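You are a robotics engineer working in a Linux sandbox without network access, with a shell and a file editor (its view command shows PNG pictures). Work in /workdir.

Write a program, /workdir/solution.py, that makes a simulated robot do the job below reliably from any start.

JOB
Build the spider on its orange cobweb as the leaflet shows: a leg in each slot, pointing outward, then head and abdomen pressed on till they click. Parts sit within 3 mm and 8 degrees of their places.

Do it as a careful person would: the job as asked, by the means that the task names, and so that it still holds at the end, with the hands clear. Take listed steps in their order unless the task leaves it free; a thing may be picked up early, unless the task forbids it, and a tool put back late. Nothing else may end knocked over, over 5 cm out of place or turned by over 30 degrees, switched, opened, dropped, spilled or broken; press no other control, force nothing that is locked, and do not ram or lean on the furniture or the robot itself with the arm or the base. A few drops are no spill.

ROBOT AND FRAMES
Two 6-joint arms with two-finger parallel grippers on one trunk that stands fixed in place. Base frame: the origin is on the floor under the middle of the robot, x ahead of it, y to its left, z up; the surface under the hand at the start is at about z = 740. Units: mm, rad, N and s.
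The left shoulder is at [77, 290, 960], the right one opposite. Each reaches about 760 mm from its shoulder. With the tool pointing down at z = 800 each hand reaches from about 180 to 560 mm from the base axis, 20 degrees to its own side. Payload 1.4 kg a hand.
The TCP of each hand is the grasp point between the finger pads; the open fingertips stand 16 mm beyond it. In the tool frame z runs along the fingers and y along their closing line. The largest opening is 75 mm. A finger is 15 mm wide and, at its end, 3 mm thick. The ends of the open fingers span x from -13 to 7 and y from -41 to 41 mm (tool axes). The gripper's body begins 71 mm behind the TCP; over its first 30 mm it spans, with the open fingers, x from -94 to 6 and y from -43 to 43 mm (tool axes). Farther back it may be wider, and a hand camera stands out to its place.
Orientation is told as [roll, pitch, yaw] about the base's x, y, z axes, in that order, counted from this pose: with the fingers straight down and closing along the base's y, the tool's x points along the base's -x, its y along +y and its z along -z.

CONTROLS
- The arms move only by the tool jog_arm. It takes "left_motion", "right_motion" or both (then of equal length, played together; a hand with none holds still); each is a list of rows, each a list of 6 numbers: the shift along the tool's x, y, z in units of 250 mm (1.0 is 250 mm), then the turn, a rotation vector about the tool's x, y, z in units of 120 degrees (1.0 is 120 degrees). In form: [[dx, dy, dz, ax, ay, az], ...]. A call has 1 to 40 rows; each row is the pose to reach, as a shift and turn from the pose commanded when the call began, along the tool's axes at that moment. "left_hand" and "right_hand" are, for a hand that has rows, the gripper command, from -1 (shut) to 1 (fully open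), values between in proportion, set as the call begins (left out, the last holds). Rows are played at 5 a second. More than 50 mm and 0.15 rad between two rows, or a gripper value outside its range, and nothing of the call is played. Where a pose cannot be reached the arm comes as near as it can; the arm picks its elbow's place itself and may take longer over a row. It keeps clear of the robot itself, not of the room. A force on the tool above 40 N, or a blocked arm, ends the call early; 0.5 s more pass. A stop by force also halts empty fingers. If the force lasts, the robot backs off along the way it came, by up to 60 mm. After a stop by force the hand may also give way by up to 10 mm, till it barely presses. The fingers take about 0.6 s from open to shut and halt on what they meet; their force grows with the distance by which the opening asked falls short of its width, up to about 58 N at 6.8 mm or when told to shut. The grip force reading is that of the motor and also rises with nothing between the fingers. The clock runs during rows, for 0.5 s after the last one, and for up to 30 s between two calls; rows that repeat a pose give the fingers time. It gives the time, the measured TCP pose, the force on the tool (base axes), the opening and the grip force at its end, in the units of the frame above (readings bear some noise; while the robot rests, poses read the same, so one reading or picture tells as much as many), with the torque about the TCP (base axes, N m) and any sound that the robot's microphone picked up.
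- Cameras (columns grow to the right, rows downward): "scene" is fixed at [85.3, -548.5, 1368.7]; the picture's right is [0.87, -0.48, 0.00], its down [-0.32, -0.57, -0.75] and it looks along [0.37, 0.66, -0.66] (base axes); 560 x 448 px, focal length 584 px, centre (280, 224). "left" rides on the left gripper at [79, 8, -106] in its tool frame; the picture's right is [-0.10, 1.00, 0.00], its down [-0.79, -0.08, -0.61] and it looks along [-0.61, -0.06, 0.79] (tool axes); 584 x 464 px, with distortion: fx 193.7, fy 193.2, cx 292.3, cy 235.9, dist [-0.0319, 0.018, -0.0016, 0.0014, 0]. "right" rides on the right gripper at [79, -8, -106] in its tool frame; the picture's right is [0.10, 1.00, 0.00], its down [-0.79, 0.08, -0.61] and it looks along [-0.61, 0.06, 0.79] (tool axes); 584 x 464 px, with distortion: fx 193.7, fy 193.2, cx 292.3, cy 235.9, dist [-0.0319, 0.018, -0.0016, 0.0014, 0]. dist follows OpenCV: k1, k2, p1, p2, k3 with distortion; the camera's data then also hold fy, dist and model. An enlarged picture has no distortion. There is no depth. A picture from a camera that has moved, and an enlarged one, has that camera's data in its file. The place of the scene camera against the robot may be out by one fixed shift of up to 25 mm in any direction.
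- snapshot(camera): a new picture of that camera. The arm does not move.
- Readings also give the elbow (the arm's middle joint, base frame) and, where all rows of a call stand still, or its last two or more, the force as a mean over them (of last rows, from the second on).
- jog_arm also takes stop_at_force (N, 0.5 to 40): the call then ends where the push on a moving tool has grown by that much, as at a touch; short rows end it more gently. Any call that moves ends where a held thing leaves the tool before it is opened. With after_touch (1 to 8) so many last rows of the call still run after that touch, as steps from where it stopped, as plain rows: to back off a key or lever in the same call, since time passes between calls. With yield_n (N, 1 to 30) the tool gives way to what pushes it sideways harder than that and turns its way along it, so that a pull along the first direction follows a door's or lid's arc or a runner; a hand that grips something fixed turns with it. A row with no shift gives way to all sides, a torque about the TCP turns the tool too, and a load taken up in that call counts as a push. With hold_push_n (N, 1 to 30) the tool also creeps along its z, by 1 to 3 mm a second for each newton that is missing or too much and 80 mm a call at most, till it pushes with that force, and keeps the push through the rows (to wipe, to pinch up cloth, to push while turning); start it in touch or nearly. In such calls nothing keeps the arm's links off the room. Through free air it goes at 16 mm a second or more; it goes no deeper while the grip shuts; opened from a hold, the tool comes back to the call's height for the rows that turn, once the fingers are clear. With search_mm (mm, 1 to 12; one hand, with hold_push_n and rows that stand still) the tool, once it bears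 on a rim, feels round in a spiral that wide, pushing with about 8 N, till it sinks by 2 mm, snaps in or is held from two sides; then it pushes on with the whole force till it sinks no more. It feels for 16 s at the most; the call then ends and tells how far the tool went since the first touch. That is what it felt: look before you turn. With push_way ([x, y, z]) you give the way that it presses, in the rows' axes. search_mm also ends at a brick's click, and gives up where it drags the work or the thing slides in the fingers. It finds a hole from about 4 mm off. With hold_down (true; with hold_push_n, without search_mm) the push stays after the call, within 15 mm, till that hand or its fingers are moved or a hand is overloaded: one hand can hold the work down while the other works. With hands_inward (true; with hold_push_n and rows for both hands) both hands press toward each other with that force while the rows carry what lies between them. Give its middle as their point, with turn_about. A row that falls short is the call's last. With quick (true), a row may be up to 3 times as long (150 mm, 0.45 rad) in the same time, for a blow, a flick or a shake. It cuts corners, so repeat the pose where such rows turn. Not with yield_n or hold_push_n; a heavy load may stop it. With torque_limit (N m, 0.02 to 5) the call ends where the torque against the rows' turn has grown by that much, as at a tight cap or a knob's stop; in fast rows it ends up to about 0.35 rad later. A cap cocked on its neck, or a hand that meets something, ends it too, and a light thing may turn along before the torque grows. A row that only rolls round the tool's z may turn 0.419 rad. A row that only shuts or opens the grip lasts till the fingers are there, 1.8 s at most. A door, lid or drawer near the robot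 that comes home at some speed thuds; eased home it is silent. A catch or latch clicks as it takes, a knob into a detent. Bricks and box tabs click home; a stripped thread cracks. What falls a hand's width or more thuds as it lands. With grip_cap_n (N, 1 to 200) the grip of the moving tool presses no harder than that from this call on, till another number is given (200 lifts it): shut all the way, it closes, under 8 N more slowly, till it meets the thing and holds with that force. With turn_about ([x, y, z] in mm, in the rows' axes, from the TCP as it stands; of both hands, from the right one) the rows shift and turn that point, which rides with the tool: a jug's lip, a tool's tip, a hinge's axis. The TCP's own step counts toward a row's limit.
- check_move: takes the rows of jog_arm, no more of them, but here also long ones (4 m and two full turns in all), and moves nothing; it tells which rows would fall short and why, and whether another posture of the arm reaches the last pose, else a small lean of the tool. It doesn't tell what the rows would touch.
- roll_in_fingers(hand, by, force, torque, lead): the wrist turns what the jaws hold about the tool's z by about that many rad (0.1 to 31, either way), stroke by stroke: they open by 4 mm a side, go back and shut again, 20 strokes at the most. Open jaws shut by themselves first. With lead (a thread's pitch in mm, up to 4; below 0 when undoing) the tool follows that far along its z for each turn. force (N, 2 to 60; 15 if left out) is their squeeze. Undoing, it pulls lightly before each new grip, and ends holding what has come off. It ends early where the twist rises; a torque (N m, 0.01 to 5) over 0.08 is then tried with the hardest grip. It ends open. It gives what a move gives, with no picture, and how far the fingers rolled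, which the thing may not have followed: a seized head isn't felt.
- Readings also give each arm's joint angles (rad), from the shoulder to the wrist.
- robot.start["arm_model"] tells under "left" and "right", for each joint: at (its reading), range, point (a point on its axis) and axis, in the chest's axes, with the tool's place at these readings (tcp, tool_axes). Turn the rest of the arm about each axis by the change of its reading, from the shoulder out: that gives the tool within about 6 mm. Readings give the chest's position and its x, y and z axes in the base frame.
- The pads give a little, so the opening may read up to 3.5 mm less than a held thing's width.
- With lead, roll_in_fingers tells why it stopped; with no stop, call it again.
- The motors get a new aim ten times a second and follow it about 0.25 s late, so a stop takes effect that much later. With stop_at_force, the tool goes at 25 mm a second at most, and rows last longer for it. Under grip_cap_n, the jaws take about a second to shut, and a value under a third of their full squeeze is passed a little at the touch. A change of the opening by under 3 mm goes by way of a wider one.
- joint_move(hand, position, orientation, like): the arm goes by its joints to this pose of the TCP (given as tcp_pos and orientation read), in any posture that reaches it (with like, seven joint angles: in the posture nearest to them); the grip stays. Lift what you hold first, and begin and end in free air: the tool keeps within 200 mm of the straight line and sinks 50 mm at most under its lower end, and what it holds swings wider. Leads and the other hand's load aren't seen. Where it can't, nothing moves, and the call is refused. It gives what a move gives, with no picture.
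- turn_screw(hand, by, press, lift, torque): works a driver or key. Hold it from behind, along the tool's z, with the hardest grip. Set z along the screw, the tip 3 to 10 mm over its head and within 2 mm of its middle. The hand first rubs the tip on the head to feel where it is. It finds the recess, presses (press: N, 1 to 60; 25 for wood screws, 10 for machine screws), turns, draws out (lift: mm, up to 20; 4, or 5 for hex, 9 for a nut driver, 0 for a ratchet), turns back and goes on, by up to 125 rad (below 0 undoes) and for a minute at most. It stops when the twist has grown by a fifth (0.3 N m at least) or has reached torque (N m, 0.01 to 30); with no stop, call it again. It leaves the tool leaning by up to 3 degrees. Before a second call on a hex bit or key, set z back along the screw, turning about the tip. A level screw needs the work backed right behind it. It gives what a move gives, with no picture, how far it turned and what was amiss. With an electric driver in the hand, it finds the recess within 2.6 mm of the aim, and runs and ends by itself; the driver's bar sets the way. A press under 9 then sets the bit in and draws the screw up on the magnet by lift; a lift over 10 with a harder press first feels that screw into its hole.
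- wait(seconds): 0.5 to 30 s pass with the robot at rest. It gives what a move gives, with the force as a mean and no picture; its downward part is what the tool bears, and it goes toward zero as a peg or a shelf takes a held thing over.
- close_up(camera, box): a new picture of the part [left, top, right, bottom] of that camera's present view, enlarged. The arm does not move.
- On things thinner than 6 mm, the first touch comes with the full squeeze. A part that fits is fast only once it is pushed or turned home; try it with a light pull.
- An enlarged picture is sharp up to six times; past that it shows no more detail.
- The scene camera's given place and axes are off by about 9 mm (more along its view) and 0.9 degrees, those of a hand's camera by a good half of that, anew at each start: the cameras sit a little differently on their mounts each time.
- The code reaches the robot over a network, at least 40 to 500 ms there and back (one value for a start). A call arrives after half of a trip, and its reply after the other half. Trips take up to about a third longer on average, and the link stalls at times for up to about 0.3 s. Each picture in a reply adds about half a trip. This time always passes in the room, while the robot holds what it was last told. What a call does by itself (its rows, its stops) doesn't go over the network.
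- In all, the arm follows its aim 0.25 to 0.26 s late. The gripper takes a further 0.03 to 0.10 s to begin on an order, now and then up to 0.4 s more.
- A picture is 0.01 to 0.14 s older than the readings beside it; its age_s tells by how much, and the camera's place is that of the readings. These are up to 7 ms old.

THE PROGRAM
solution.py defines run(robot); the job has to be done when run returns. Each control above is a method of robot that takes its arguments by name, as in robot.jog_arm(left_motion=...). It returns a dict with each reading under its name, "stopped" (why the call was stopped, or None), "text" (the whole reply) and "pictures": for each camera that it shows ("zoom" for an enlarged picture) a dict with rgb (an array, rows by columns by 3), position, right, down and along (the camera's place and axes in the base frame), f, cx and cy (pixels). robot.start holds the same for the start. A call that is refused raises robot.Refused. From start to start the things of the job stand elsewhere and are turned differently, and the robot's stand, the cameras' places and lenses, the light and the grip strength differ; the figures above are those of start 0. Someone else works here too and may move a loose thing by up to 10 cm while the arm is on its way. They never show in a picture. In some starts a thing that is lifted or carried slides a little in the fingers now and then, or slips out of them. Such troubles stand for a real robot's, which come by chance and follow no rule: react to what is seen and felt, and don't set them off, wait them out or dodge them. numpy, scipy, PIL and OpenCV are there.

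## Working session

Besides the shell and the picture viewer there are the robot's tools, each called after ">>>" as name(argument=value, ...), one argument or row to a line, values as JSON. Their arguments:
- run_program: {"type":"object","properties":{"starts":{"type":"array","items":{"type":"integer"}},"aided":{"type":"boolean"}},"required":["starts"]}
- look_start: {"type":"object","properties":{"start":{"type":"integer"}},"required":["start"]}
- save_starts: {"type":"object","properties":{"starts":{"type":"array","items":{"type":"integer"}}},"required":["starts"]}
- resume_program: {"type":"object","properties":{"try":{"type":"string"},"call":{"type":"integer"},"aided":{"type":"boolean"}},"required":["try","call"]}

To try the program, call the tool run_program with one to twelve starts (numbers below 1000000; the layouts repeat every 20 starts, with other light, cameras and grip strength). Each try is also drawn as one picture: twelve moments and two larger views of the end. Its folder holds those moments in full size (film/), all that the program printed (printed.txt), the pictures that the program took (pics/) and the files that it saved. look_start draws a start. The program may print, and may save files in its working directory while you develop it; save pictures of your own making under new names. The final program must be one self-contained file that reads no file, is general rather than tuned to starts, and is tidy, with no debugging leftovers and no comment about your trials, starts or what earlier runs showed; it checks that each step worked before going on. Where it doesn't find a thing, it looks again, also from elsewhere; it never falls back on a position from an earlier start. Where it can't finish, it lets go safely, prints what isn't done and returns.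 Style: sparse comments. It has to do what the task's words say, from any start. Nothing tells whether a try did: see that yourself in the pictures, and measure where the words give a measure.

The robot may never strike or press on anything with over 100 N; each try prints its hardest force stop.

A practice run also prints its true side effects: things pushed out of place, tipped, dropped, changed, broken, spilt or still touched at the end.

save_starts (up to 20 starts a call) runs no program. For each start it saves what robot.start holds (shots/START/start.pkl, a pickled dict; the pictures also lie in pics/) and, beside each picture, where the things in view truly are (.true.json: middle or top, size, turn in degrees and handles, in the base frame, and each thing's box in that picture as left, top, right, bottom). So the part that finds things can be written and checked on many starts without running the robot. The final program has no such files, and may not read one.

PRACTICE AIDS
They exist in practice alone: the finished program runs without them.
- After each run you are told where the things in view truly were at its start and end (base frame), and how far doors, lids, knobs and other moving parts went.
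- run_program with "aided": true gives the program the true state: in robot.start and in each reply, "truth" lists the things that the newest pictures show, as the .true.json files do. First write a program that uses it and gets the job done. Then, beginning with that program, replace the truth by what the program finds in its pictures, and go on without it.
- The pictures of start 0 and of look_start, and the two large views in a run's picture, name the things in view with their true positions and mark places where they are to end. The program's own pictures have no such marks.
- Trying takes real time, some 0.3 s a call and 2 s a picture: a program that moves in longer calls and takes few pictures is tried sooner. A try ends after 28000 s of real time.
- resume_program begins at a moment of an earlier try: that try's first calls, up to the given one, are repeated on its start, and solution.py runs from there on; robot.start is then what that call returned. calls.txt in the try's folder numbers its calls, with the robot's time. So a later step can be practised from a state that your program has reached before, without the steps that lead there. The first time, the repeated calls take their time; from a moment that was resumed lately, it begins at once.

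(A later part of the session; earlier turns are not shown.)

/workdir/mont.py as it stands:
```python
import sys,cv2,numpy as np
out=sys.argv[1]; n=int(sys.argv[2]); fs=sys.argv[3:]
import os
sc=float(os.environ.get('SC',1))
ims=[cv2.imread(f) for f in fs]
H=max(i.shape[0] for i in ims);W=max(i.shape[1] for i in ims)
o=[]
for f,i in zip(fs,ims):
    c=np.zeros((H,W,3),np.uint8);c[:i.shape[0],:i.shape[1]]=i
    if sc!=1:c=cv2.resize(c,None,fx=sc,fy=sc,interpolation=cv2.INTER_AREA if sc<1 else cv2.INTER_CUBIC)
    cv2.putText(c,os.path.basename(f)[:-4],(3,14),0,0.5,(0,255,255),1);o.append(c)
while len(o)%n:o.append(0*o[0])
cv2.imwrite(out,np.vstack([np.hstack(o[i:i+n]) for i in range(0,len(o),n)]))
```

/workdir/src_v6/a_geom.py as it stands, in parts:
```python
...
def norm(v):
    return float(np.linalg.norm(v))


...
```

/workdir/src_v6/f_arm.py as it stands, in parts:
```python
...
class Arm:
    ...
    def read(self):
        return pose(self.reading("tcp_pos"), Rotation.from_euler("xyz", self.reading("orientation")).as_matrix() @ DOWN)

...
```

>>> run_program(
  starts=[100,99,96,90,83,87,81,82,88,97,93,95],
)

```text
start 100: the program ran to its end; ended at 534 s after 280 calls; force stops 0; side effects: none; picture: runs/035_start100/film.png
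truly, at the start (base frame, mm): cobweb stand middle [388.0, -2.0, 760.0], turned -93.0 degrees; spider leg middle [338.0, 154.0, 772.0], turned 90.0 degrees; spider leg middle [380.0, 154.0, 772.0], turned 90.0 degrees; spider leg middle [422.0, 154.0, 772.0], turned 90.0 degrees; spider leg middle [464.0, 154.0, 772.0], turned 90.0 degrees; spider leg middle [338.0, -190.0, 772.0], turned -90.0 degrees; spider leg middle [380.0, -190.0, 772.0], turned -90.0 degrees; spider leg middle [422.0, -190.0, 772.0], turned -90.0 degrees; spider leg middle [464.0, -190.0, 772.0], turned -90.0 degrees; spider head middle [263.0, 145.0, 753.0], turned 0.0 degrees; spider abdomen middle [223.0, -85.0, 761.0], turned 91.0 degrees; pelvis middle [266.0, -458.0, 753.0], turned -80.0 degrees; grinning skull middle [352.0, -428.0, 773.0], turned -105.0 degrees; ribcage middle [271.0, -358.0, 765.0], turned -98.0 degrees; backbone middle [351.0, -338.0, 758.0], turned -70.0 degrees; graveyard plinth middle [401.0, -593.0, 771.0], turned -90.0 degrees
truly, at the end (base frame, mm): cobweb stand middle [388.0, -3.0, 760.0], turned -93.0 degrees; spider leg middle [344.0, -36.0, 776.0], turned -143.0 degrees; spider leg middle [368.0, -54.0, 776.0], turned -111.0 degrees; spider leg middle [430.0, 32.0, 776.0], turned 41.0 degrees; spider leg middle [398.0, -57.0, 776.0], turned -79.0 degrees; spider leg middle [374.0, 50.0, 776.0], turned 104.0 degrees; spider leg middle [348.0, 35.0, 776.0], turned 136.0 degrees; spider leg middle [404.0, 49.0, 776.0], turned 73.0 degrees; spider leg middle [425.0, -44.0, 776.0], turned -48.0 degrees; spider head middle [388.0, -3.0, 785.0], turned -92.0 degrees; spider abdomen middle [455.0, -7.0, 777.0], turned -93.0 degrees; ribcage middle [271.0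, -358.0, 765.0], turned -98.0 degrees; grinning skull middle [352.0, -428.0, 773.0], turned -105.0 degrees; pelvis middle [266.0, -458.0, 753.0], turned -80.0 degrees; backbone middle [351.0, -338.0, 758.0], turned -70.0 degrees; leg bone middle [464.0, -369.0, 767.0], turned -180.0 degrees
[]
calls 280 pics 87 cpu 35

start 99: the program ran to its end; ended at 485 s after 263 calls; force stops 0; side effects: none; picture: runs/035_start99/film.png
truly, at the start (base frame, mm): cobweb stand middle [453.0, 34.0, 760.0], turned -93.0 degrees; spider leg middle [388.0, 204.0, 772.0], turned 90.0 degrees; spider leg middle [430.0, 204.0, 772.0], turned 90.0 degrees; spider leg middle [472.0, 204.0, 772.0], turned 90.0 degrees; spider leg middle [514.0, 204.0, 772.0], turned 90.0 degrees; spider leg middle [388.0, -140.0, 772.0], turned -90.0 degrees; spider leg middle [430.0, -140.0, 772.0], turned -90.0 degrees; spider leg middle [472.0, -140.0, 772.0], turned -90.0 degrees; spider leg middle [514.0, -140.0, 772.0], turned -90.0 degrees; spider head middle [259.0, 57.0, 753.0], turned -28.0 degrees; spider abdomen middle [319.0, -181.0, 761.0], turned -54.0 degrees; pelvis middle [316.0, -408.0, 753.0], turned -80.0 degrees; grinning skull middle [402.0, -378.0, 773.0], turned -105.0 degrees; ribcage middle [321.0, -308.0, 765.0], turned -98.0 degrees; graveyard plinth middle [451.0, -543.0, 771.0], turned -90.0 degrees; backbone middle [401.0, -288.0, 758.0], turned -70.0 degrees
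truly, at the end (base frame, mm): cobweb stand middle [437.0, 32.0, 760.0], turned -79.0 degrees; spider leg middle [431.0, -23.0, 776.0], turned -96.0 degrees; spider leg middle [403.0, -11.0, 776.0], turned -128.0 degrees; spider leg middle [468.0, 77.0, 776.0], turned 55.0 degrees; spider leg middle [439.0, 87.0, 776.0], turned 87.0 degrees; spider leg middle [483.0, 2.0, 776.0], turned -33.0 degrees; spider leg middle [461.0, -18.0, 776.0], turned -64.0 degrees; spider leg middle [389.0, 58.0, 776.0], turned 151.0 degrees; spider leg middle [410.0, 80.0, 776.0], turned 119.0 degrees; spider head middle [437.0, 32.0, 785.0], turned -79.0 degrees; spider abdomen middle [503.0, 45.0, 777.0], turned -79.0 degrees; pelvis middle [316.0, -408.0, 753.0], turned -80.0 degrees; ribcage middle [321.0, -308.0, 765.0], turned -98.0 degrees; grinning skull middle [402.0, -378.0, 773.0], turned -105.0 degrees; backbone middle [401.0, -288.0, 758.0], turned -70.0 degrees; leg bone middle [514.0, -319.0, 767.0], turned 180.0 degrees
[]
calls 263 pics 87 cpu 35

start 96: the program ran to its end; ended at 584 s after 278 calls; force stops 0; side effects: none; picture: runs/035_start96/film.png
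truly, at the start (base frame, mm): cobweb stand middle [526.0, 36.0, 760.0], turned 10.0 degrees; spider leg middle [388.0, 204.0, 772.0], turned 90.0 degrees; spider leg middle [430.0, 204.0, 772.0], turned 90.0 degrees; spider leg middle [472.0, 204.0, 772.0], turned 90.0 degrees; spider leg middle [514.0, 204.0, 772.0], turned 90.0 degrees; spider leg middle [388.0, -140.0, 772.0], turned -90.0 degrees; spider leg middle [430.0, -140.0, 772.0], turned -90.0 degrees; spider leg middle [472.0, -140.0, 772.0], turned -90.0 degrees; spider leg middle [514.0, -140.0, 772.0], turned -90.0 degrees; spider head middle [342.0, 85.0, 753.0], turned 58.0 degrees; spider abdomen middle [283.0, -119.0, 761.0], turned 1.0 degrees; pelvis middle [316.0, -408.0, 753.0], turned -80.0 degrees; grinning skull middle [402.0, -378.0, 773.0], turned -105.0 degrees; ribcage middle [321.0, -308.0, 765.0], turned -98.0 degrees; backbone middle [401.0, -288.0, 758.0], turned -70.0 degrees; graveyard plinth middle [451.0, -543.0, 771.0], turned -90.0 degrees
truly, at the end (base frame, mm): cobweb stand middle [405.0, 13.0, 760.0], turned -35.0 degrees; spider leg middle [459.0, 23.0, 776.0], turned 11.0 degrees; spider leg middle [352.0, 0.0, 776.0], turned -166.0 degrees; spider leg middle [456.0, -7.0, 776.0], turned -21.0 degrees; spider leg middle [410.0, -42.0, 776.0], turned -85.0 degrees; spider leg middle [369.0, 55.0, 776.0], turned 130.0 degrees; spider leg middle [438.0, -31.0, 776.0], turned -53.0 degrees; spider leg middle [353.0, 29.0, 776.0], turned 163.0 degrees; spider leg middle [397.0, 67.0, 776.0], turned 98.0 degrees; spider head middle [405.0, 13.0, 785.0], turned -35.0 degrees; spider abdomen middle [444.0, 68.0, 777.0], turned -36.0 degrees; ribcage middle [321.0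, -308.0, 765.0], turned -98.0 degrees; pelvis middle [316.0, -408.0, 753.0], turned -80.0 degrees; grinning skull middle [402.0, -378.0, 773.0], turned -105.0 degrees; backbone middle [401.0, -288.0, 758.0], turned -70.0 degrees; leg bone middle [514.0, -319.0, 767.0], turned 180.0 degrees
[]
calls 278 pics 88 cpu 52

start 90: the program ran to its end; ended at 629 s after 272 calls; force stops 0; side effects: none; picture: runs/035_start90/film.png
truly, at the start (base frame, mm): cobweb stand middle [527.0, -19.0, 760.0], turned 13.0 degrees; spider leg middle [438.0, 154.0, 772.0], turned 90.0 degrees; spider leg middle [480.0, 154.0, 772.0], turned 90.0 degrees; spider leg middle [522.0, 154.0, 772.0], turned 90.0 degrees; spider leg middle [564.0, 154.0, 772.0], turned 90.0 degrees; spider leg middle [438.0, -190.0, 772.0], turned -90.0 degrees; spider leg middle [480.0, -190.0, 772.0], turned -90.0 degrees; spider leg middle [522.0, -190.0, 772.0], turned -90.0 degrees; spider leg middle [564.0, -190.0, 772.0], turned -90.0 degrees; spider head middle [350.0, -29.0, 753.0], turned -42.0 degrees; spider abdomen middle [348.0, -205.0, 761.0], turned 21.0 degrees; pelvis middle [366.0, -458.0, 753.0], turned -80.0 degrees; grinning skull middle [452.0, -428.0, 773.0], turned -105.0 degrees; ribcage middle [371.0, -358.0, 765.0], turned -98.0 degrees; graveyard plinth middle [501.0, -593.0, 771.0], turned -90.0 degrees; backbone middle [451.0, -338.0, 758.0], turned -70.0 degrees
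truly, at the end (base frame, mm): cobweb stand middle [463.0, 0.0, 760.0], turned 72.0 degrees; spider leg middle [494.0, 45.0, 776.0], turned 55.0 degrees; spider leg middle [414.0, -24.0, 776.0], turned -154.0 degrees; spider leg middle [463.0, -55.0, 776.0], turned -90.0 degrees; spider leg middle [434.0, -47.0, 776.0], turned -122.0 degrees; spider leg middle [514.0, 21.0, 776.0], turned 22.0 degrees; spider leg middle [467.0, 54.0, 776.0], turned 85.0 degrees; spider leg middle [436.0, 48.0, 776.0], turned 119.0 degrees; spider leg middle [492.0, -46.0, 776.0], turned -58.0 degrees; spider head middle [463.0, 0.0, 785.0], turned 72.0 degrees; spider abdomen middle [399.0, 20.0, 777.0], turned 72.0 degrees; ribcage middle [371.0, -358.0, 765.0], turned -98.0 degrees; pelvis middle [366.0, -458.0, 753.0], turned -80.0 degrees; grinning skull middle [452.0, -428.0, 773.0], turned -105.0 degrees; backbone middle [451.0, -338.0, 758.0], turned -70.0 degrees; leg bone middle [564.0, -369.0, 767.0], turned 180.0 degrees
Setback: the abdomen stands otherwise than charted
[]
calls 272 pics 88 cpu 47

start 83: the program ran to its end; ended at 560 s after 256 calls; force stops 0; side effects: none; picture: runs/035_start83/film.png
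truly, at the start (base frame, mm): cobweb stand middle [519.0, -20.0, 760.0], turned 89.0 degrees; spider leg middle [388.0, 154.0, 772.0], turned 90.0 degrees; spider leg middle [430.0, 154.0, 772.0], turned 90.0 degrees; spider leg middle [472.0, 154.0, 772.0], turned 90.0 degrees; spider leg middle [514.0, 154.0, 772.0], turned 90.0 degrees; spider leg middle [388.0, -190.0, 772.0], turned -90.0 degrees; spider leg middle [430.0, -190.0, 772.0], turned -90.0 degrees; spider leg middle [472.0, -190.0, 772.0], turned -90.0 degrees; spider leg middle [514.0, -190.0, 772.0], turned -90.0 degrees; spider head middle [306.0, 127.0, 753.0], turned -130.0 degrees; spider abdomen middle [312.0, -52.0, 761.0], turned -46.0 degrees; backbone middle [401.0, -338.0, 758.0], turned -70.0 degrees; ribcage middle [321.0, -358.0, 765.0], turned -98.0 degrees; leg bone middle [514.0, -331.0, 767.0], turned 180.0 degrees; leg bone middle [514.0, -369.0, 767.0], turned 180.0 degrees; grinning skull middle [402.0, -428.0, 773.0], turned -105.0 degrees
truly, at the end (base frame, mm): cobweb stand middle [480.0, -8.0, 760.0], turned 74.0 degrees; spider leg middle [530.0, 15.0, 776.0], turned 24.0 degrees; spider leg middle [511.0, 38.0, 776.0], turned 56.0 degrees; spider leg middle [432.0, -34.0, 776.0], turned -152.0 degrees; spider leg middle [452.0, -55.0, 776.0], turned -121.0 degrees; spider leg middle [482.0, -63.0, 776.0], turned -88.0 degrees; spider leg middle [511.0, -53.0, 776.0], turned -56.0 degrees; spider leg middle [453.0, 40.0, 776.0], turned 120.0 degrees; spider leg middle [482.0, 47.0, 776.0], turned 88.0 degrees; spider head middle [480.0, -8.0, 785.0], turned 75.0 degrees; spider abdomen middle [416.0, 11.0, 777.0], turned 74.0 degrees; ribcage middle [321.0,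 -358.0, 765.0], turned -98.0 degrees; pelvis middle [316.0, -458.0, 753.0], turned -80.0 degrees; grinning skull middle [402.0, -428.0, 773.0], turned -105.0 degrees; backbone middle [401.0, -338.0, 758.0], turned -70.0 degrees; leg bone middle [514.0, -369.0, 767.0], turned 180.0 degrees
[]
calls 256 pics 84 cpu 32

start 87: the program ran to its end; ended at 624 s after 299 calls; force stops 0; side effects: none; picture: runs/035_start87/film.png
truly, at the start (base frame, mm): cobweb stand middle [525.0, -34.0, 760.0], turned 91.0 degrees; spider leg middle [438.0, 154.0, 772.0], turned 90.0 degrees; spider leg middle [480.0, 154.0, 772.0], turned 90.0 degrees; spider leg middle [522.0, 154.0, 772.0], turned 90.0 degrees; spider leg middle [564.0, 154.0, 772.0], turned 90.0 degrees; spider leg middle [438.0, -190.0, 772.0], turned -90.0 degrees; spider leg middle [480.0, -190.0, 772.0], turned -90.0 degrees; spider leg middle [522.0, -190.0, 772.0], turned -90.0 degrees; spider leg middle [564.0, -190.0, 772.0], turned -90.0 degrees; spider head middle [315.0, 35.0, 753.0], turned 124.0 degrees; spider abdomen middle [329.0, -79.0, 761.0], turned -38.0 degrees; ribcage middle [371.0, -358.0, 765.0], turned -98.0 degrees; backbone middle [451.0, -338.0, 758.0], turned -70.0 degrees; leg bone middle [564.0, -331.0, 767.0], turned 180.0 degrees; grinning skull middle [452.0, -428.0, 773.0], turned -105.0 degrees; leg bone middle [564.0, -369.0, 767.0], turned 180.0 degrees
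truly, at the end (base frame, mm): cobweb stand middle [461.0, 13.0, 760.0], turned 77.0 degrees; spider leg middle [436.0, -35.0, 776.0], turned -117.0 degrees; spider leg middle [489.0, 61.0, 776.0], turned 60.0 degrees; spider leg middle [509.0, 39.0, 776.0], turned 27.0 degrees; spider leg middle [413.0, -15.0, 776.0], turned -149.0 degrees; spider leg middle [493.0, -30.0, 776.0], turned -53.0 degrees; spider leg middle [460.0, 69.0, 776.0], turned 91.0 degrees; spider leg middle [431.0, 59.0, 776.0], turned 123.0 degrees; spider leg middle [465.0, -41.0, 776.0], turned -85.0 degrees; spider head middle [460.0, 13.0, 785.0], turned 77.0 degrees; spider abdomen middle [395.0, 29.0, 777.0], turned 77.0 degrees; ribcage middle [371.0, -358.0, 765.0], turned -98.0 degrees; pelvis middle [366.0, -458.0, 753.0], turned -80.0 degrees; grinning skull middle [452.0, -428.0, 773.0], turned -105.0 degrees; backbone middle [451.0, -338.0, 758.0], turned -70.0 degrees; leg bone middle [564.0, -369.0, 767.0], turned 180.0 degrees
[]
calls 299 pics 93 cpu 39

start 81: the program ran to its end; ended at 570 s after 277 calls; force stops 0; side effects: none; picture: runs/035_start81/film.png
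truly, at the start (base frame, mm): cobweb stand middle [449.0, -23.0, 760.0], turned -85.0 degrees; spider leg middle [388.0, 154.0, 772.0], turned 90.0 degrees; spider leg middle [430.0, 154.0, 772.0], turned 90.0 degrees; spider leg middle [472.0, 154.0, 772.0], turned 90.0 degrees; spider leg middle [514.0, 154.0, 772.0], turned 90.0 degrees; spider leg middle [388.0, -190.0, 772.0], turned -90.0 degrees; spider leg middle [430.0, -190.0, 772.0], turned -90.0 degrees; spider leg middle [472.0, -190.0, 772.0], turned -90.0 degrees; spider leg middle [514.0, -190.0, 772.0], turned -90.0 degrees; spider head middle [603.0, 5.0, 753.0], turned 117.0 degrees; spider abdomen middle [282.0, -8.0, 761.0], turned 138.0 degrees; backbone middle [401.0, -338.0, 758.0], turned -70.0 degrees; ribcage middle [321.0, -358.0, 765.0], turned -98.0 degrees; leg bone middle [514.0, -331.0, 767.0], turned 180.0 degrees; leg bone middle [514.0, -369.0, 767.0], turned 180.0 degrees; grinning skull middle [402.0, -428.0, 773.0], turned -105.0 degrees
truly, at the end (base frame, mm): cobweb stand middle [438.0, -20.0, 760.0], turned -86.0 degrees; spider leg middle [447.0, 33.0, 776.0], turned 80.0 degrees; spider leg middle [399.0, -59.0, 776.0], turned -135.0 degrees; spider leg middle [475.0, 21.0, 776.0], turned 48.0 degrees; spider leg middle [425.0, -73.0, 776.0], turned -104.0 degrees; spider leg middle [394.0, 11.0, 776.0], turned 144.0 degrees; spider leg middle [418.0, 30.0, 776.0], turned 112.0 degrees; spider leg middle [456.0, -73.0, 776.0], turned -72.0 degrees; spider leg middle [480.0, -55.0, 776.0], turned -40.0 degrees; spider head middle [438.0, -20.0, 785.0], turned -85.0 degrees; spider abdomen middle [505.0, -15.0, 777.0], turned -86.0 degrees; ribcage middle [321.0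, -358.0, 765.0], turned -98.0 degrees; pelvis middle [316.0, -458.0, 753.0], turned -80.0 degrees; grinning skull middle [402.0, -428.0, 773.0], turned -105.0 degrees; backbone middle [401.0, -338.0, 758.0], turned -70.0 degrees; leg bone middle [514.0, -369.0, 767.0], turned 180.0 degrees
[]
calls 277 pics 89 cpu 36

start 82: the program ran to its end; ended at 503 s after 263 calls; force stops 0; side effects: none; picture: runs/035_start82/film.png
truly, at the start (base frame, mm): cobweb stand middle [380.0, -22.0, 760.0], turned -92.0 degrees; spider leg middle [338.0, 154.0, 772.0], turned 90.0 degrees; spider leg middle [380.0, 154.0, 772.0], turned 90.0 degrees; spider leg middle [422.0, 154.0, 772.0], turned 90.0 degrees; spider leg middle [464.0, 154.0, 772.0], turned 90.0 degrees; spider leg middle [338.0, -190.0, 772.0], turned -90.0 degrees; spider leg middle [380.0, -190.0, 772.0], turned -90.0 degrees; spider leg middle [422.0, -190.0, 772.0], turned -90.0 degrees; spider leg middle [464.0, -190.0, 772.0], turned -90.0 degrees; spider head middle [217.0, -222.0, 753.0], turned 11.0 degrees; spider abdomen middle [552.0, -10.0, 761.0], turned 122.0 degrees; backbone middle [351.0, -338.0, 758.0], turned -70.0 degrees; ribcage middle [271.0, -358.0, 765.0], turned -98.0 degrees; leg bone middle [464.0, -331.0, 767.0], turned 180.0 degrees; leg bone middle [464.0, -369.0, 767.0], turned 180.0 degrees; grinning skull middle [352.0, -428.0, 773.0], turned -105.0 degrees
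truly, at the end (base frame, mm): cobweb stand middle [379.0, -23.0, 760.0], turned -92.0 degrees; spider leg middle [394.0, 30.0, 776.0], turned 74.0 degrees; spider leg middle [419.0, 14.0, 776.0], turned 43.0 degrees; spider leg middle [361.0, -75.0, 776.0], turned -109.0 degrees; spider leg middle [336.0, -57.0, 776.0], turned -142.0 degrees; spider leg middle [338.0, 14.0, 776.0], turned 138.0 degrees; spider leg middle [364.0, 30.0, 776.0], turned 106.0 degrees; spider leg middle [391.0, -77.0, 776.0], turned -77.0 degrees; spider leg middle [418.0, -62.0, 776.0], turned -46.0 degrees; spider head middle [379.0, -23.0, 785.0], turned -92.0 degrees; spider abdomen middle [446.0, -25.0, 777.0], turned -92.0 degrees; ribcage middle [271.0, -358.0, 765.0], turned -98.0 degrees; grinning skull middle [352.0, -428.0, 773.0], turned -105.0 degrees; pelvis middle [266.0, -458.0, 753.0], turned -80.0 degrees; backbone middle [351.0, -338.0, 758.0], turned -70.0 degrees; leg bone middle [464.0, -369.0, 767.0], turned 180.0 degrees
[]
calls 263 pics 87 cpu 40

start 88: the program ran to its end; ended at 515 s after 267 calls; force stops 0; side effects: none; picture: runs/035_start88/film.png
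truly, at the start (base frame, mm): cobweb stand middle [550.0, 30.0, 760.0], turned 1.0 degrees; spider leg middle [438.0, 204.0, 772.0], turned 90.0 degrees; spider leg middle [480.0, 204.0, 772.0], turned 90.0 degrees; spider leg middle [522.0, 204.0, 772.0], turned 90.0 degrees; spider leg middle [564.0, 204.0, 772.0], turned 90.0 degrees; spider leg middle [438.0, -140.0, 772.0], turned -90.0 degrees; spider leg middle [480.0, -140.0, 772.0], turned -90.0 degrees; spider leg middle [522.0, -140.0, 772.0], turned -90.0 degrees; spider leg middle [564.0, -140.0, 772.0], turned -90.0 degrees; spider head middle [329.0, -214.0, 753.0], turned 174.0 degrees; spider abdomen middle [378.0, 30.0, 761.0], turned 116.0 degrees; pelvis middle [366.0, -408.0, 753.0], turned -80.0 degrees; ribcage middle [371.0, -308.0, 765.0], turned -98.0 degrees; grinning skull middle [452.0, -378.0, 773.0], turned -105.0 degrees; backbone middle [451.0, -288.0, 758.0], turned -70.0 degrees; graveyard plinth middle [501.0, -543.0, 771.0], turned -90.0 degrees
truly, at the end (base frame, mm): cobweb stand middle [427.0, 23.0, 760.0], turned -89.0 degrees; spider leg middle [411.0, -30.0, 776.0], turned -107.0 degrees; spider leg middle [466.0, 61.0, 776.0], turned 45.0 degrees; spider leg middle [439.0, 76.0, 776.0], turned 77.0 degrees; spider leg middle [386.0, -13.0, 776.0], turned -139.0 degrees; spider leg middle [384.0, 58.0, 776.0], turned 141.0 degrees; spider leg middle [467.0, -15.0, 776.0], turned -43.0 degrees; spider leg middle [409.0, 75.0, 776.0], turned 108.0 degrees; spider leg middle [442.0, -30.0, 776.0], turned -74.0 degrees; spider head middle [427.0, 23.0, 785.0], turned -88.0 degrees; spider abdomen middle [494.0, 24.0, 777.0], turned -89.0 degrees; pelvis middle [366.0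, -408.0, 753.0], turned -80.0 degrees; ribcage middle [371.0, -308.0, 765.0], turned -98.0 degrees; grinning skull middle [452.0, -378.0, 773.0], turned -105.0 degrees; backbone middle [451.0, -288.0, 758.0], turned -70.0 degrees; graveyard plinth middle [501.0, -543.0, 771.0], turned -90.0 degrees
[]
calls 267 pics 87 cpu 51

start 97: the program ran to its end; ended at 591 s after 281 calls; force stops 0; side effects: none; picture: runs/035_start97/film.png
truly, at the start (base frame, mm): cobweb stand middle [388.0, 0.0, 760.0], turned -90.0 degrees; spider leg middle [338.0, 154.0, 772.0], turned 90.0 degrees; spider leg middle [380.0, 154.0, 772.0], turned 90.0 degrees; spider leg middle [422.0, 154.0, 772.0], turned 90.0 degrees; spider leg middle [464.0, 154.0, 772.0], turned 90.0 degrees; spider leg middle [338.0, -190.0, 772.0], turned -90.0 degrees; spider leg middle [380.0, -190.0, 772.0], turned -90.0 degrees; spider leg middle [422.0, -190.0, 772.0], turned -90.0 degrees; spider leg middle [464.0, -190.0, 772.0], turned -90.0 degrees; spider head middle [232.0, 93.0, 753.0], turned -40.0 degrees; spider abdomen middle [525.0, -197.0, 761.0], turned 156.0 degrees; backbone middle [351.0, -338.0, 758.0], turned -70.0 degrees; ribcage middle [271.0, -358.0, 765.0], turned -98.0 degrees; leg bone middle [464.0, -331.0, 767.0], turned 180.0 degrees; leg bone middle [464.0, -369.0, 767.0], turned 180.0 degrees; grinning skull middle [352.0, -428.0, 773.0], turned -105.0 degrees
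truly, at the end (base frame, mm): cobweb stand middle [386.0, 1.0, 760.0], turned -89.0 degrees; spider leg middle [398.0, 54.0, 776.0], turned 77.0 degrees; spider leg middle [371.0, -51.0, 776.0], turned -107.0 degrees; spider leg middle [345.0, -35.0, 776.0], turned -139.0 degrees; spider leg middle [425.0, 40.0, 776.0], turned 45.0 degrees; spider leg middle [401.0, -52.0, 776.0], turned -75.0 degrees; spider leg middle [344.0, 36.0, 776.0], turned 140.0 degrees; spider leg middle [369.0, 53.0, 776.0], turned 108.0 degrees; spider leg middle [427.0, -36.0, 776.0], turned -43.0 degrees; spider head middle [386.0, 1.0, 785.0], turned -90.0 degrees; spider abdomen middle [453.0, 2.0, 777.0], turned -88.0 degrees; ribcage middle [271.0, -358.0, 765.0], turned -98.0 degrees; grinning skull middle [352.0, -428.0, 773.0], turned -105.0 degrees; pelvis middle [266.0, -458.0, 753.0], turned -80.0 degrees; backbone middle [351.0, -338.0, 758.0], turned -70.0 degrees; leg bone middle [464.0, -369.0, 767.0], turned 180.0 degrees
[]
calls 281 pics 90 cpu 43

start 93: the program ran to its end; ended at 521 s after 265 calls; force stops 0; side effects: none; picture: runs/035_start93/film.png
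truly, at the start (base frame, mm): cobweb stand middle [481.0, -24.0, 760.0], turned -97.0 degrees; spider leg middle [438.0, 154.0, 772.0], turned 90.0 degrees; spider leg middle [480.0, 154.0, 772.0], turned 90.0 degrees; spider leg middle [522.0, 154.0, 772.0], turned 90.0 degrees; spider leg middle [564.0, 154.0, 772.0], turned 90.0 degrees; spider leg middle [438.0, -190.0, 772.0], turned -90.0 degrees; spider leg middle [480.0, -190.0, 772.0], turned -90.0 degrees; spider leg middle [522.0, -190.0, 772.0], turned -90.0 degrees; spider leg middle [564.0, -190.0, 772.0], turned -90.0 degrees; spider head middle [316.0, 47.0, 753.0], turned 72.0 degrees; spider abdomen middle [366.0, -187.0, 761.0], turned -110.0 degrees; pelvis middle [366.0, -458.0, 753.0], turned -80.0 degrees; ribcage middle [371.0, -358.0, 765.0], turned -98.0 degrees; grinning skull middle [452.0, -428.0, 773.0], turned -105.0 degrees; backbone middle [451.0, -338.0, 758.0], turned -70.0 degrees; graveyard plinth middle [501.0, -593.0, 771.0], turned -90.0 degrees
truly, at the end (base frame, mm): cobweb stand middle [442.0, -4.0, 760.0], turned -97.0 degrees; spider leg middle [486.0, 29.0, 776.0], turned 37.0 degrees; spider leg middle [420.0, -54.0, 776.0], turned -114.0 degrees; spider leg middle [397.0, -34.0, 776.0], turned -147.0 degrees; spider leg middle [462.0, 47.0, 776.0], turned 69.0 degrees; spider leg middle [405.0, 36.0, 776.0], turned 133.0 degrees; spider leg middle [432.0, 50.0, 776.0], turned 101.0 degrees; spider leg middle [477.0, -47.0, 776.0], turned -51.0 degrees; spider leg middle [449.0, -59.0, 776.0], turned -82.0 degrees; spider head middle [442.0, -4.0, 785.0], turned -97.0 degrees; spider abdomen middle [509.0, -12.0, 777.0], turned -96.0 degrees; ribcage middle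 [371.0, -358.0, 765.0], turned -98.0 degrees; pelvis middle [366.0, -458.0, 753.0], turned -80.0 degrees; grinning skull middle [452.0, -428.0, 773.0], turned -105.0 degrees; backbone middle [451.0, -338.0, 758.0], turned -70.0 degrees; leg bone middle [564.0, -369.0, 767.0], turned 180.0 degrees
[]
calls 265 pics 87 cpu 38

start 95: the program ran to its end; ended at 592 s after 291 calls; force stops 0; side effects: none; picture: runs/035_start95/film.png
truly, at the start (base frame, mm): cobweb stand middle [476.0, -7.0, 760.0], turned -87.0 degrees; spider leg middle [438.0, 154.0, 772.0], turned 90.0 degrees; spider leg middle [480.0, 154.0, 772.0], turned 90.0 degrees; spider leg middle [522.0, 154.0, 772.0], turned 90.0 degrees; spider leg middle [564.0, 154.0, 772.0], turned 90.0 degrees; spider leg middle [438.0, -190.0, 772.0], turned -90.0 degrees; spider leg middle [480.0, -190.0, 772.0], turned -90.0 degrees; spider leg middle [522.0, -190.0, 772.0], turned -90.0 degrees; spider leg middle [564.0, -190.0, 772.0], turned -90.0 degrees; spider head middle [291.0, 86.0, 753.0], turned 9.0 degrees; spider abdomen middle [318.0, -40.0, 761.0], turned 169.0 degrees; pelvis middle [366.0, -458.0, 753.0], turned -80.0 degrees; ribcage middle [371.0, -358.0, 765.0], turned -98.0 degrees; grinning skull middle [452.0, -428.0, 773.0], turned -105.0 degrees; backbone middle [451.0, -338.0, 758.0], turned -70.0 degrees; graveyard plinth middle [501.0, -593.0, 771.0], turned -90.0 degrees
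truly, at the end (base frame, mm): cobweb stand middle [446.0, -5.0, 760.0], turned -87.0 degrees; spider leg middle [457.0, 49.0, 776.0], turned 79.0 degrees; spider leg middle [406.0, -43.0, 776.0], turned -137.0 degrees; spider leg middle [432.0, -58.0, 776.0], turned -105.0 degrees; spider leg middle [484.0, 34.0, 776.0], turned 46.0 degrees; spider leg middle [403.0, 28.0, 776.0], turned 143.0 degrees; spider leg middle [427.0, 46.0, 776.0], turned 110.0 degrees; spider leg middle [488.0, -42.0, 776.0], turned -42.0 degrees; spider leg middle [462.0, -58.0, 776.0], turned -73.0 degrees; spider head middle [446.0, -5.0, 785.0], turned -87.0 degrees; spider abdomen middle [513.0, -2.0, 777.0], turned -87.0 degrees; ribcage middle [371.0, -358.0, 765.0], turned -98.0 degrees; pelvis middle [366.0, -458.0, 753.0], turned -80.0 degrees; grinning skull middle [452.0, -428.0, 773.0], turned -105.0 degrees; backbone middle [451.0, -338.0, 758.0], turned -70.0 degrees; leg bone middle [564.0, -369.0, 767.0], turned 180.0 degrees
[]
calls 291 pics 91 cpu 41
```

```bash
cd /workdir; python3 w19.py 035; grep -h -B3 -A3 "stands otherwise" runs/035_start90/said.txt | cut -c1-150; grep -hE "^#[0-9]+ (head|abdomen) " runs/035_*/said.txt | awk '{print $2,$3}' | sort -k2 -n | head -8 | tr '\n' ';'; python3 w24.py | grep " 035 " | awk '{printf "%s | ", $0; if (NR%2==0) print ""}'
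```

```text
035 100 #108 LEG [10.3, -1.0] [(0.77, 0.1, 0.0)] [] 
035 100 #155 LEG [10.7, -1.4] [(0.67, 0.3, 0.0)] [] 
035 100 #247 abdomen [8.8, 0.1] [(0.66, 3.4, 1.2), (0.66, 0.4, 0.8)] [] 0.84
035 81 #221 head [8.1, 5.7] [(0.75, 1.3, 0.4), (0.89, 1.1, 1.5)] [] 0.74
035 81 #249 abdomen [9.2, -1.6] [(0.75, 2.1, 0.7), (0.76, 0.1, 0.9)] [] 0.86
035 82 #228 abdomen [] [(0.69, 4.5, 0.5)] [] 
035 83 #58 LEG [-1.9] [(1.0, 0.1, 0.0)] [] 
035 87 #57 LEG [11.8, 9.1, 9.6, 9.5, 9.9, 10.0, 9.7, 9.4, -2.1] [(0.71, 3.0, 0.0)] [] 
035 87 #197 LEG [11.7, -1.5] [(0.64, 0.5, 0.0)] [] 
035 88 #176 LEG [-3.8] [(0.9, 0.2, 0.0)] [] 
035 90 #244 abdomen [] [] ['the abdomen stands otherwise than charte'] 
035 95 #263 abdomen [8.6, -0.4] [(0.7, 3.1, 0.4), (0.72, 0.9, 0.2)] [] 0.87
035 96 #244 abdomen [9.4, 0.0] [(0.71, 3.8, 0.3), (0.76, 0.4, 0.2)] [] 0.9
035 97 #70 LEG [11.0, -0.6] [(0.75, 0.6, 0.0)] [] 
035 99 #137 LEG [0.9] [(0.59, 0.3, 0.0)] [] 
035 99 #240 abdomen [0.5] [(0.79, 3.3, 0.3), (0.81, 0.7, 0.4)] [] 0.81
#244 CHECK 0.70 [ 0.33  0.29  0.84  1.16  0.36 -0.43]
#244 PART abdomen right 0.36 5
#248 abdomen 0.67 121 [ -0.72  -4.31  -3.34  -0.32  -0.14 179.63]
#248 TROUBLE the abdomen stands otherwise than charted 
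#249 PART abdomen right 0.85 25
#252 abdomen 0.99 178 [-0.4  -0.37 -0.93 -0.11  0.47  0.31]
#256 in hand 0.94 146 [-0.05 -0.59  0.67 -0.36 -0.36 -0.1 ] 48.3
abdomen 0.60;abdomen 0.61;head 0.63;head 0.63;abdomen 0.65;abdomen 0.66;abdomen 0.67;abdomen 0.68;head 2 10.0 035 93 left 1.1 0.2 1 467 1.173 | head 3 10.0 035 90 left 1.0 0.3 1 489 1.058 | 
head 4 10.0 035 87 left 2.0 0.3 1 475 1.084 | head 4 10.0 035 88 right 0.5 0.5 1 470 1.089 | 
head 5 10.0 035 96 left 1.4 0.2 1 422 0.922 | head 8 10.0 035 82 right 0.5 0.4 1 409 0.726 | 
head 9 10.0 035 95 left 0.6 0.3 1 473 0.958 | head 9 20.0 035 81 right 3.2 0.9 1 452 0.819 | 
head 11 20.0 035 97 left 1.0 0.3 1 423 0.695 | head 14 20.0 035 83 left 1.7 0.5 1 504 0.885 | 
head 18 20.0 035 100 right 0.4 0.1 1 420 0.529 | head 18 30.0 035 99 right 2.1 1.3 1 485 0.67 | 
```

View /workdir/runs/035_start96/film.png

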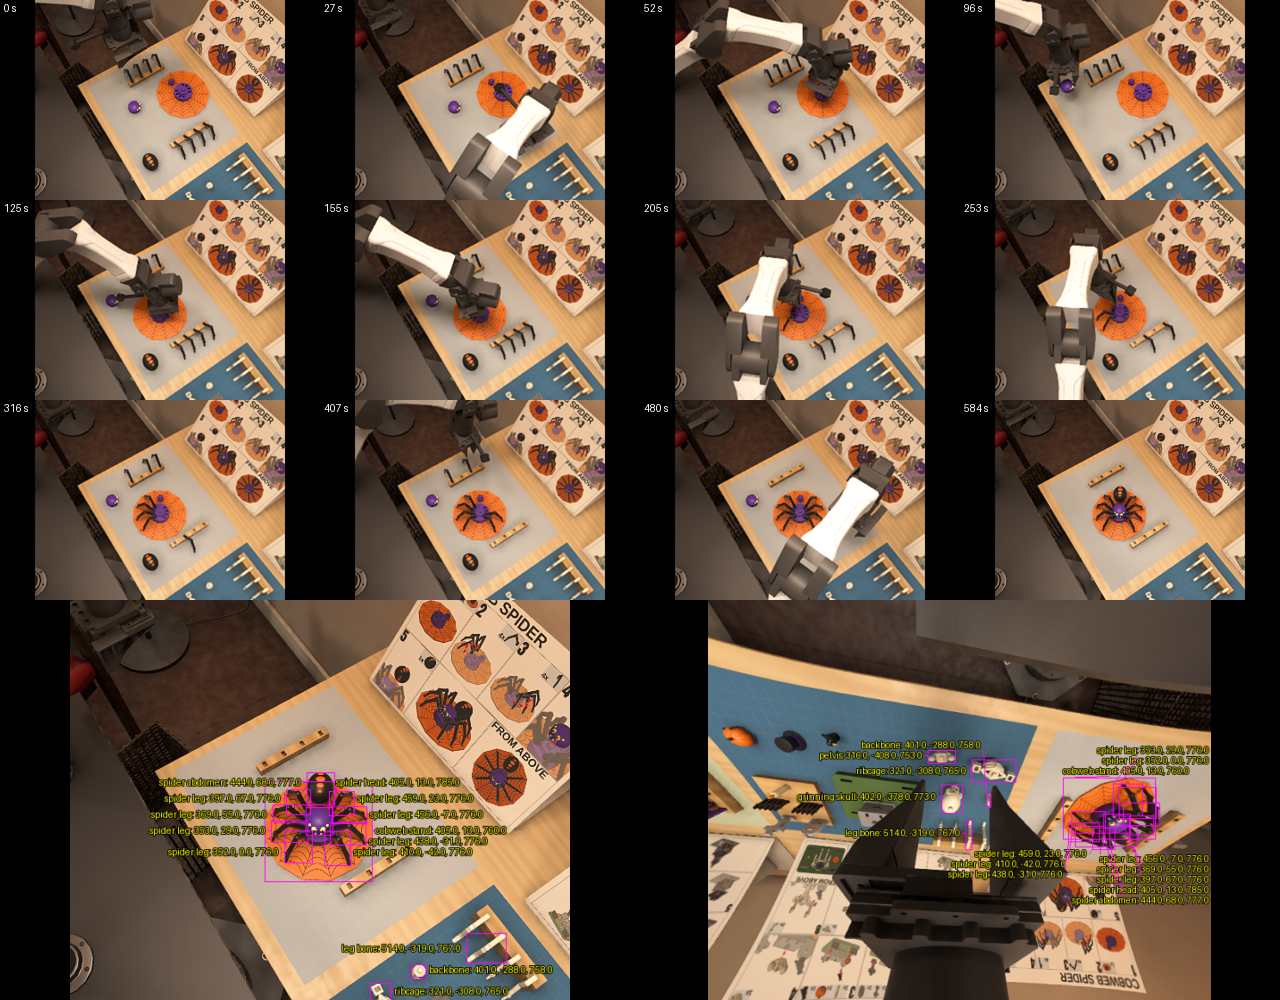

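```bash
cd /workdir; awk -F'[# ]' '$2>=50 && $2<=115' runs/035_start87/said.txt | sed -E 's/([0-9]\.[0-9]{2})[0-9]+/\1/g; s/ +/ /g' | cut -c1-120; for s in 100 81 95 96; do echo == $s; grep -A22 "PART abdomen" runs/035_start$s/said.txt | sed -E 's/([0-9]\.[0-9]{2})[0-9]+/\1/g; s/ +/ /g' | cut -c1-110 | head -17; done
```

```text
#51 web 0.89 257 [ 0.03 0.45 0.37 0.14 -0.2 -0.03]
#52 aimed [0. 0.] [ 0.26 -0.08 14.9 -0.35 -0.22 -0.14]
#53 DOWN [ 0.03 -0.33 -0.69 -0.35 -0.22 -0.14] [0.5 0.6 7. ] False
#57 web 0.87 300 [ 0.09 0.91 0.95 0.1 -0.11 0.05]
#57 leg shows 31 1.0
#57 LEG right 63.0 1 0.90 20
#60 rack1 0.80 270 [ 0.63 -1.31 -1.66 -0.17 -0.46 0.32]
#60 leg shows 31 1.0
#63 rack1 0.81 149 [ 0.23 -0.06 -1.22 0.12 -0.43 0.05]
#63 held [ 0.44 0. -1.75 0. -0.47 0. ] 6.8
#64 INTO web 1
#66 web 0.88 448 [ 0.56 -2.48 1.76 0.05 -0.19 -0.2 ]
#66 in hand 0.71 45 [ 2.97 0.45 0.49 0.04 0.01 -0. ] 6.8
#68 web 0.81 320 [ 1.04 0.82 -0.22 0.18 0.04 0.08]
#70 web 0.85 212 [ 1.42 1.08 -0.28 0.06 -0.14 0.17]
#71 aimed [0. 0.] [ 0.66 0.19 15.82 -0.24 -0.21 0.02]
#72 DOWN [-1.93 0.11 11.78 -0.17 0.54 -0.06] [-0.1 -1.5 6.4] False
#74 web 0.85 210 [ 3.11 -0.64 1.4 -0.12 -0.24 0.08]
#75 aimed [0. 0.] [ 0.28 -0.53 14.73 -0.09 0.22 0.05]
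#76 DOWN [-2.01 0.1 9.05 -0.08 0.79 0.05] [-3.9 -3.5 7. ] False
#77 MORE 7.96 9.6
#79 web 0.90 199 [6.58 0.77 0.06 0.16 0.02 0.24]
#83 aimed [-0.94 -0.35] [ 0.23 -0.18 12.7 -0.01 -0.29 -0.27]
#84 DOWN [-2.37 -0.1 9.64 0. 0.45 -0.27] [ 0.2 -2.3 6.5] False
#86 web 0.85 204 [ 3.15 0.27 -0.08 -0.04 -0.09 0.01]
#87 aimed [0.94 0.35] [ 1.14 0.27 14.8 -0.18 0.09 -0.28]
#88 DOWN [-1.32 0.51 9.48 -0. 0.95 -0.11] [ 1.9 -2.1 7.2] False
#90 web 0.89 217 [ 1.66 0.02 -0.41 0.04 -0.06 -0.09]
#91 aimed [0. 0.] [-0.2 -0.32 15.29 0.1 0.07 0.07]
#92 DOWN [-1.01 -0.58 9.93 -0.11 0.7 0.04] [-3.7 -2.5 7.1] False
#94 web 0.88 215 [ 1.4 0.02 0.08 -0.01 0.04 0.04]
#95 aimed [-0.35 0.94] [ 0.04 1.64 15.86 0.25 0.16 0.14]
#96 DOWN [-1.6 1.2 10. 0.1 0.79 0.09] [-1.3 -1.8 6.8] False
#98 web 0.86 205 [ 1.78 0.15 0.21 0.04 -0.07 0.12]
#102 aimed [ 0.35 -0.94] [ 1.24 -0.01 14.75 0.26 -0.35 -0.09]
#103 DOWN [-1.31 -0.11 9.71 0.05 0.46 -0.13] [-1. -1.7 6.6] False
#105 web 0.86 212 [ 1.82 -0.28 0.24 0.04 -0.07 -0.12]
#107 aimed [-1.87 -0.7 ] [-1.49 0.11 14.71 0.36 -0.27 0.21]
#108 DOWN [-4.14 0.09 9.45 0.05 0.93 0.16] [-0.9 -2.5 7. ] False
#110 web 0.89 210 [ 4.19 0.08 -0.05 0.01 -0. 0. ]
#113 aimed [1.87 0.7 ] [ 2.64 0.32 13.4 -0.04 -0.34 -0.29]
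#114 DOWN [ 2.43 -0.31 -2.12 -0.25 -0.22 -0.33] [-4.5 -1.9 6.7] False
== 100
#247 PART abdomen left 0.95 10
#251 abdomen 0.61 87 [-0.39 3.52 0.43 0.18 -0.38 -0.43]
#255 in hand 0.66 88 [-0.3 -0.37 3.33 0.7 0.76 -0.55] 48.1
#255 held [-0.29 -0.26 2.67 0.6 0.82 -0.5 ] 48.1
#257 in hand 0.66 89 [ 0.06 0.36 -0.02 0.5 -0.03 0.65] 48.1
#258 web 0.99 169 [ 0.61 -0.52 0.08 -0.15 -0.33 0.02]
#260 web 0.99 104 [ 0.55 -0.96 -0.45 -0.03 -0.13 -0.06]
#262 web 0.96 76 [ 0.89 -0.11 0.13 0.12 -0.04 -0.02]
#266 aimed [0. 0.] [ 0.6 1.44 11.96 -0.01 -0.15 -0.14]
#267 DOWN [ 0.44 -0.18 8.76 -0.25 -0.06 -0.13] [ 4.7 -4.3 6.4] False
#268 MORE 7.36 10.9
#270 web 0.94 72 [ 1.23 -1.41 -0.33 0.04 -0.01 -0.14]
#274 aimed [0. 0.] [ 0.3 0.9 11.83 0.01 -0.04 0.19]
#275 DOWN [-0.65 -0.4 0.12 -0.23 0.17 0.28] [ 4. -2.6 4.9] True
#279 web 0.99 97 [ 0. 0.77 0.36 0.12 -0.18 -0.08]
#279 CHECK 0.84 [ 0.24 0.63 -1.33 0.04 -0.04 0.94]
== 81
#249 PART abdomen left 0.45 25
#253 abdomen 0.77 100 [-1.66 7.95 -1.08 1.08 0.06 -0.76]
#257 in hand 0.75 88 [-0.2 -1.75 1.2 -0.24 0.4 -0.48] 48.4
#257 held [-0.19 -2.2 -0.04 -0.29 0.5 -0.41] 48.4
#259 in hand 0.76 90 [ 0.02 -0.13 -0.01 -0.24 -0.05 -0.83] 48.4
#260 web 0.99 141 [ 1.53 2.91 0.42 0.05 -0.29 -0.11]
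#262 web 1.00 84 [ 1.22 -0.33 -0.3 -0.04 0.09 0.07]
#264 web 0.96 51 [ 2.76 -1.71 -0.21 0.07 0.03 -0.22]
#265 aimed [0. 0.] [-0.03 -0.33 13.04 -0.25 -0.13 0.09]
#266 DOWN [ 0.51 0.12 9.24 -0.25 -0.13 0.09] [ 1.3 -0.5 6. ] False
#267 MORE 7.78 12.9
#269 web 1.00 41 [ 1.36 -0.44 0.89 0.03 0.08 0.06]
#271 aimed [0. 0.] [-0.38 -0.11 10.16 -0.03 0.12 -0.22]
#272 DOWN [-1.3 0.04 -1.6 0.19 0.11 -0.1 ] [-5. 3. 7.4] True
#276 web 0.97 67 [-1.11 1.26 0.05 -0.02 -0.09 -0.04]
#276 CHECK 0.86 [ 0.32 1.3 -0.65 0.63 -0.1 0.16]
== 95
#263 PART abdomen left 0.90 20
#266 abdomen 0.74 101 [ 0.64 -0.11 -0.75 0.61 -0.2 0.32]
#270 in hand 0.70 95 [ 0.12 -0.83 3.01 0.35 -0.26 -0.09] 48.2
#270 held [ 0.13 -1.87 2.15 0.3 -0.21 0.2 ] 48.2
#272 in hand 0.72 97 [-0.11 -0.72 0.46 0.01 -0.01 0.18] 48.2
#273 web 0.98 155 [-1.11 1.2 -1.19 0.11 0.11 0.28]
#275 web 0.98 95 [ 1.43 -0.96 -0.43 0.3 0.3 0.08]
#277 web 0.97 63 [ 1.45 -1.3 -0.63 0.1 0.3 -0.12]
#280 aimed [0. 0.] [-0.69 -0.53 12.55 -0.33 -0.06 0.02]
#281 DOWN [-0.04 0.63 8.63 0.13 0.12 -0.05] [ 1.7 -1.1 7.2] False
#282 MORE 7.09 13.2
#284 web 0.97 58 [ 1.23 -0.54 0.62 0.13 0.17 0.05]
#285 aimed [0. 0.] [ 0.32 0.47 11.92 0.23 0.19 -0.15]
#286 DOWN [ 0.13 -0.42 -0.41 0.05 0.4 -0.18] [ 2.5 -1.7 4.4] True
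#290 web 0.92 83 [ 0.42 1.36 0.13 0.13 -0.02 -0.09]
#290 CHECK 0.87 [ 0.3 1.66 -1.71 0.62 -0.25 0.24]
== 96
#244 PART abdomen right 0.92 15
#248 abdomen 0.85 121 [-4.15 -0.87 -1.41 0.51 0.64 0.36]
#252 in hand 0.71 95 [ 0.25 -3.28 1.95 -0.3 -0.08 0.16] 48.2
#252 held [ 0.24 -2.38 2.08 -0.3 -0.24 0.15] 48.2
#254 in hand 0.76 103 [-0.07 0.31 -0.18 0.09 0. -0.23] 48.2
#255 web 0.99 152 [-4.72 -2.04 -1.14 0.06 0.1 -0. ]
#257 web 0.98 94 [-0.53 -0.95 -1.1 0.18 0.04 -0.11]
#259 web 1.00 69 [ 0.3 -0.44 -0.11 0.06 0.04 -0.05]
#263 aimed [0. 0.] [ 0.35 -0.19 12.83 -0.06 0.12 0.08]
#264 DOWN [-0.14 0.65 9.37 0.17 0.06 0.06] [-1.4 -1.2 5.2] False
#265 MORE 7.18 12.0
#267 web 1.00 63 [ 0.9 -0.39 0.59 0.03 0.03 -0.18]
#271 aimed [0. 0.] [-0.88 -0.98 10.64 -0.14 -0.01 -0.07]
#272 DOWN [-0.71 -0.76 0.01 -0.14 -0.01 -0.07] [-2.7 -3. 3.8] False
#273 MORE -2.56 13.7
#277 web 1.00 82 [-0.66 2.22 0.8 0.36 -0.03 0.05]
#277 CHECK 0.90 [-0.4 0.78 -1.23 0.28 0.46 -0.18]
```

```bash
cd /workdir; cat > w33.py <<'EOF'
import glob,re,sys
import numpy as np
nums=lambda s:[float(x) for x in re.findall(r'-?\d+\.\d*(?:e-?\d+)?',s)]
L=[];P=[]
for run in sorted(glob.glob('runs/02[7-9]_*')+glob.glob('runs/03[235-9]_*')+glob.glob('runs/04*')):
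    said=open(run+'/said.txt').read().split('\n');cur=None
    for l in said:
        w=l.split()
        if len(w)<2: continue
        if w[1] in('LEG','PART','CARRY','STRAY','TROUBLE'):
            cur=dict(run=run[5:8]+'/'+run[14:],k=w[0],what=w[1] if w[1]!='PART' else w[2],d=[],ih=[]);(L if w[1]=='LEG' else P if w[1]=='PART' else []).append(cur)
        if cur is None: continue
        if w[1]=='DOWN': cur['d'].append(round(nums(l)[2],1))
        if w[1]=='in': cur['ih'].append(nums(l)[:4])
L=[c for c in L if c['d'] and c['ih']]
print(len(L),np.bincount([len(c['d']) for c in L]))
for c in L:
    if np.linalg.norm(c['ih'][0][1:])>1.3 or len(c['d'])>2: print(c['run'],c['k'],np.round(c['ih'][0],2),c['d'])
for n in('head','abdomen'):
  for lo,hi in(('027','029'),('029','035'),('035','099')):
    print(n,lo,np.bincount([len(c['d']) for c in P if c['what']==n and c['d'] and lo<=c['run']<hi]))
EOF
python3 w33.py; python3 mont.py m1.png 2 $(python3 replay.py pic runs/035_start87 66 70)
```

```text
458 [  0 445   9   0   3   0   0   0   0   1]
028/51 #36 [1.   0.25 0.01 0.13] [11.1, 9.4, 9.8, -2.2]
033/69 #169 [0.78 3.04 0.24 0.55] [11.9, 9.9, 10.0, -1.5]
033/70 #55 [ 0.58 -0.31  1.85  0.09] [-0.4]
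033/71 #176 [ 0.95  0.03 -0.3   0.06] [8.1, 8.8, 8.4, -3.2]
035/87 #57 [0.71 2.97 0.45 0.49] [11.8, 9.1, 9.6, 9.5, 9.9, 10.0, 9.7, 9.4, -2.1]
head 027 [ 0 19]
head 029 [ 0 26]
head 035 [ 0 11  1]
abdomen 027 [ 0 11  2  3  1  1]
abdomen 029 [ 0 22  2  1]
abdomen 035 [0 8 4]
```

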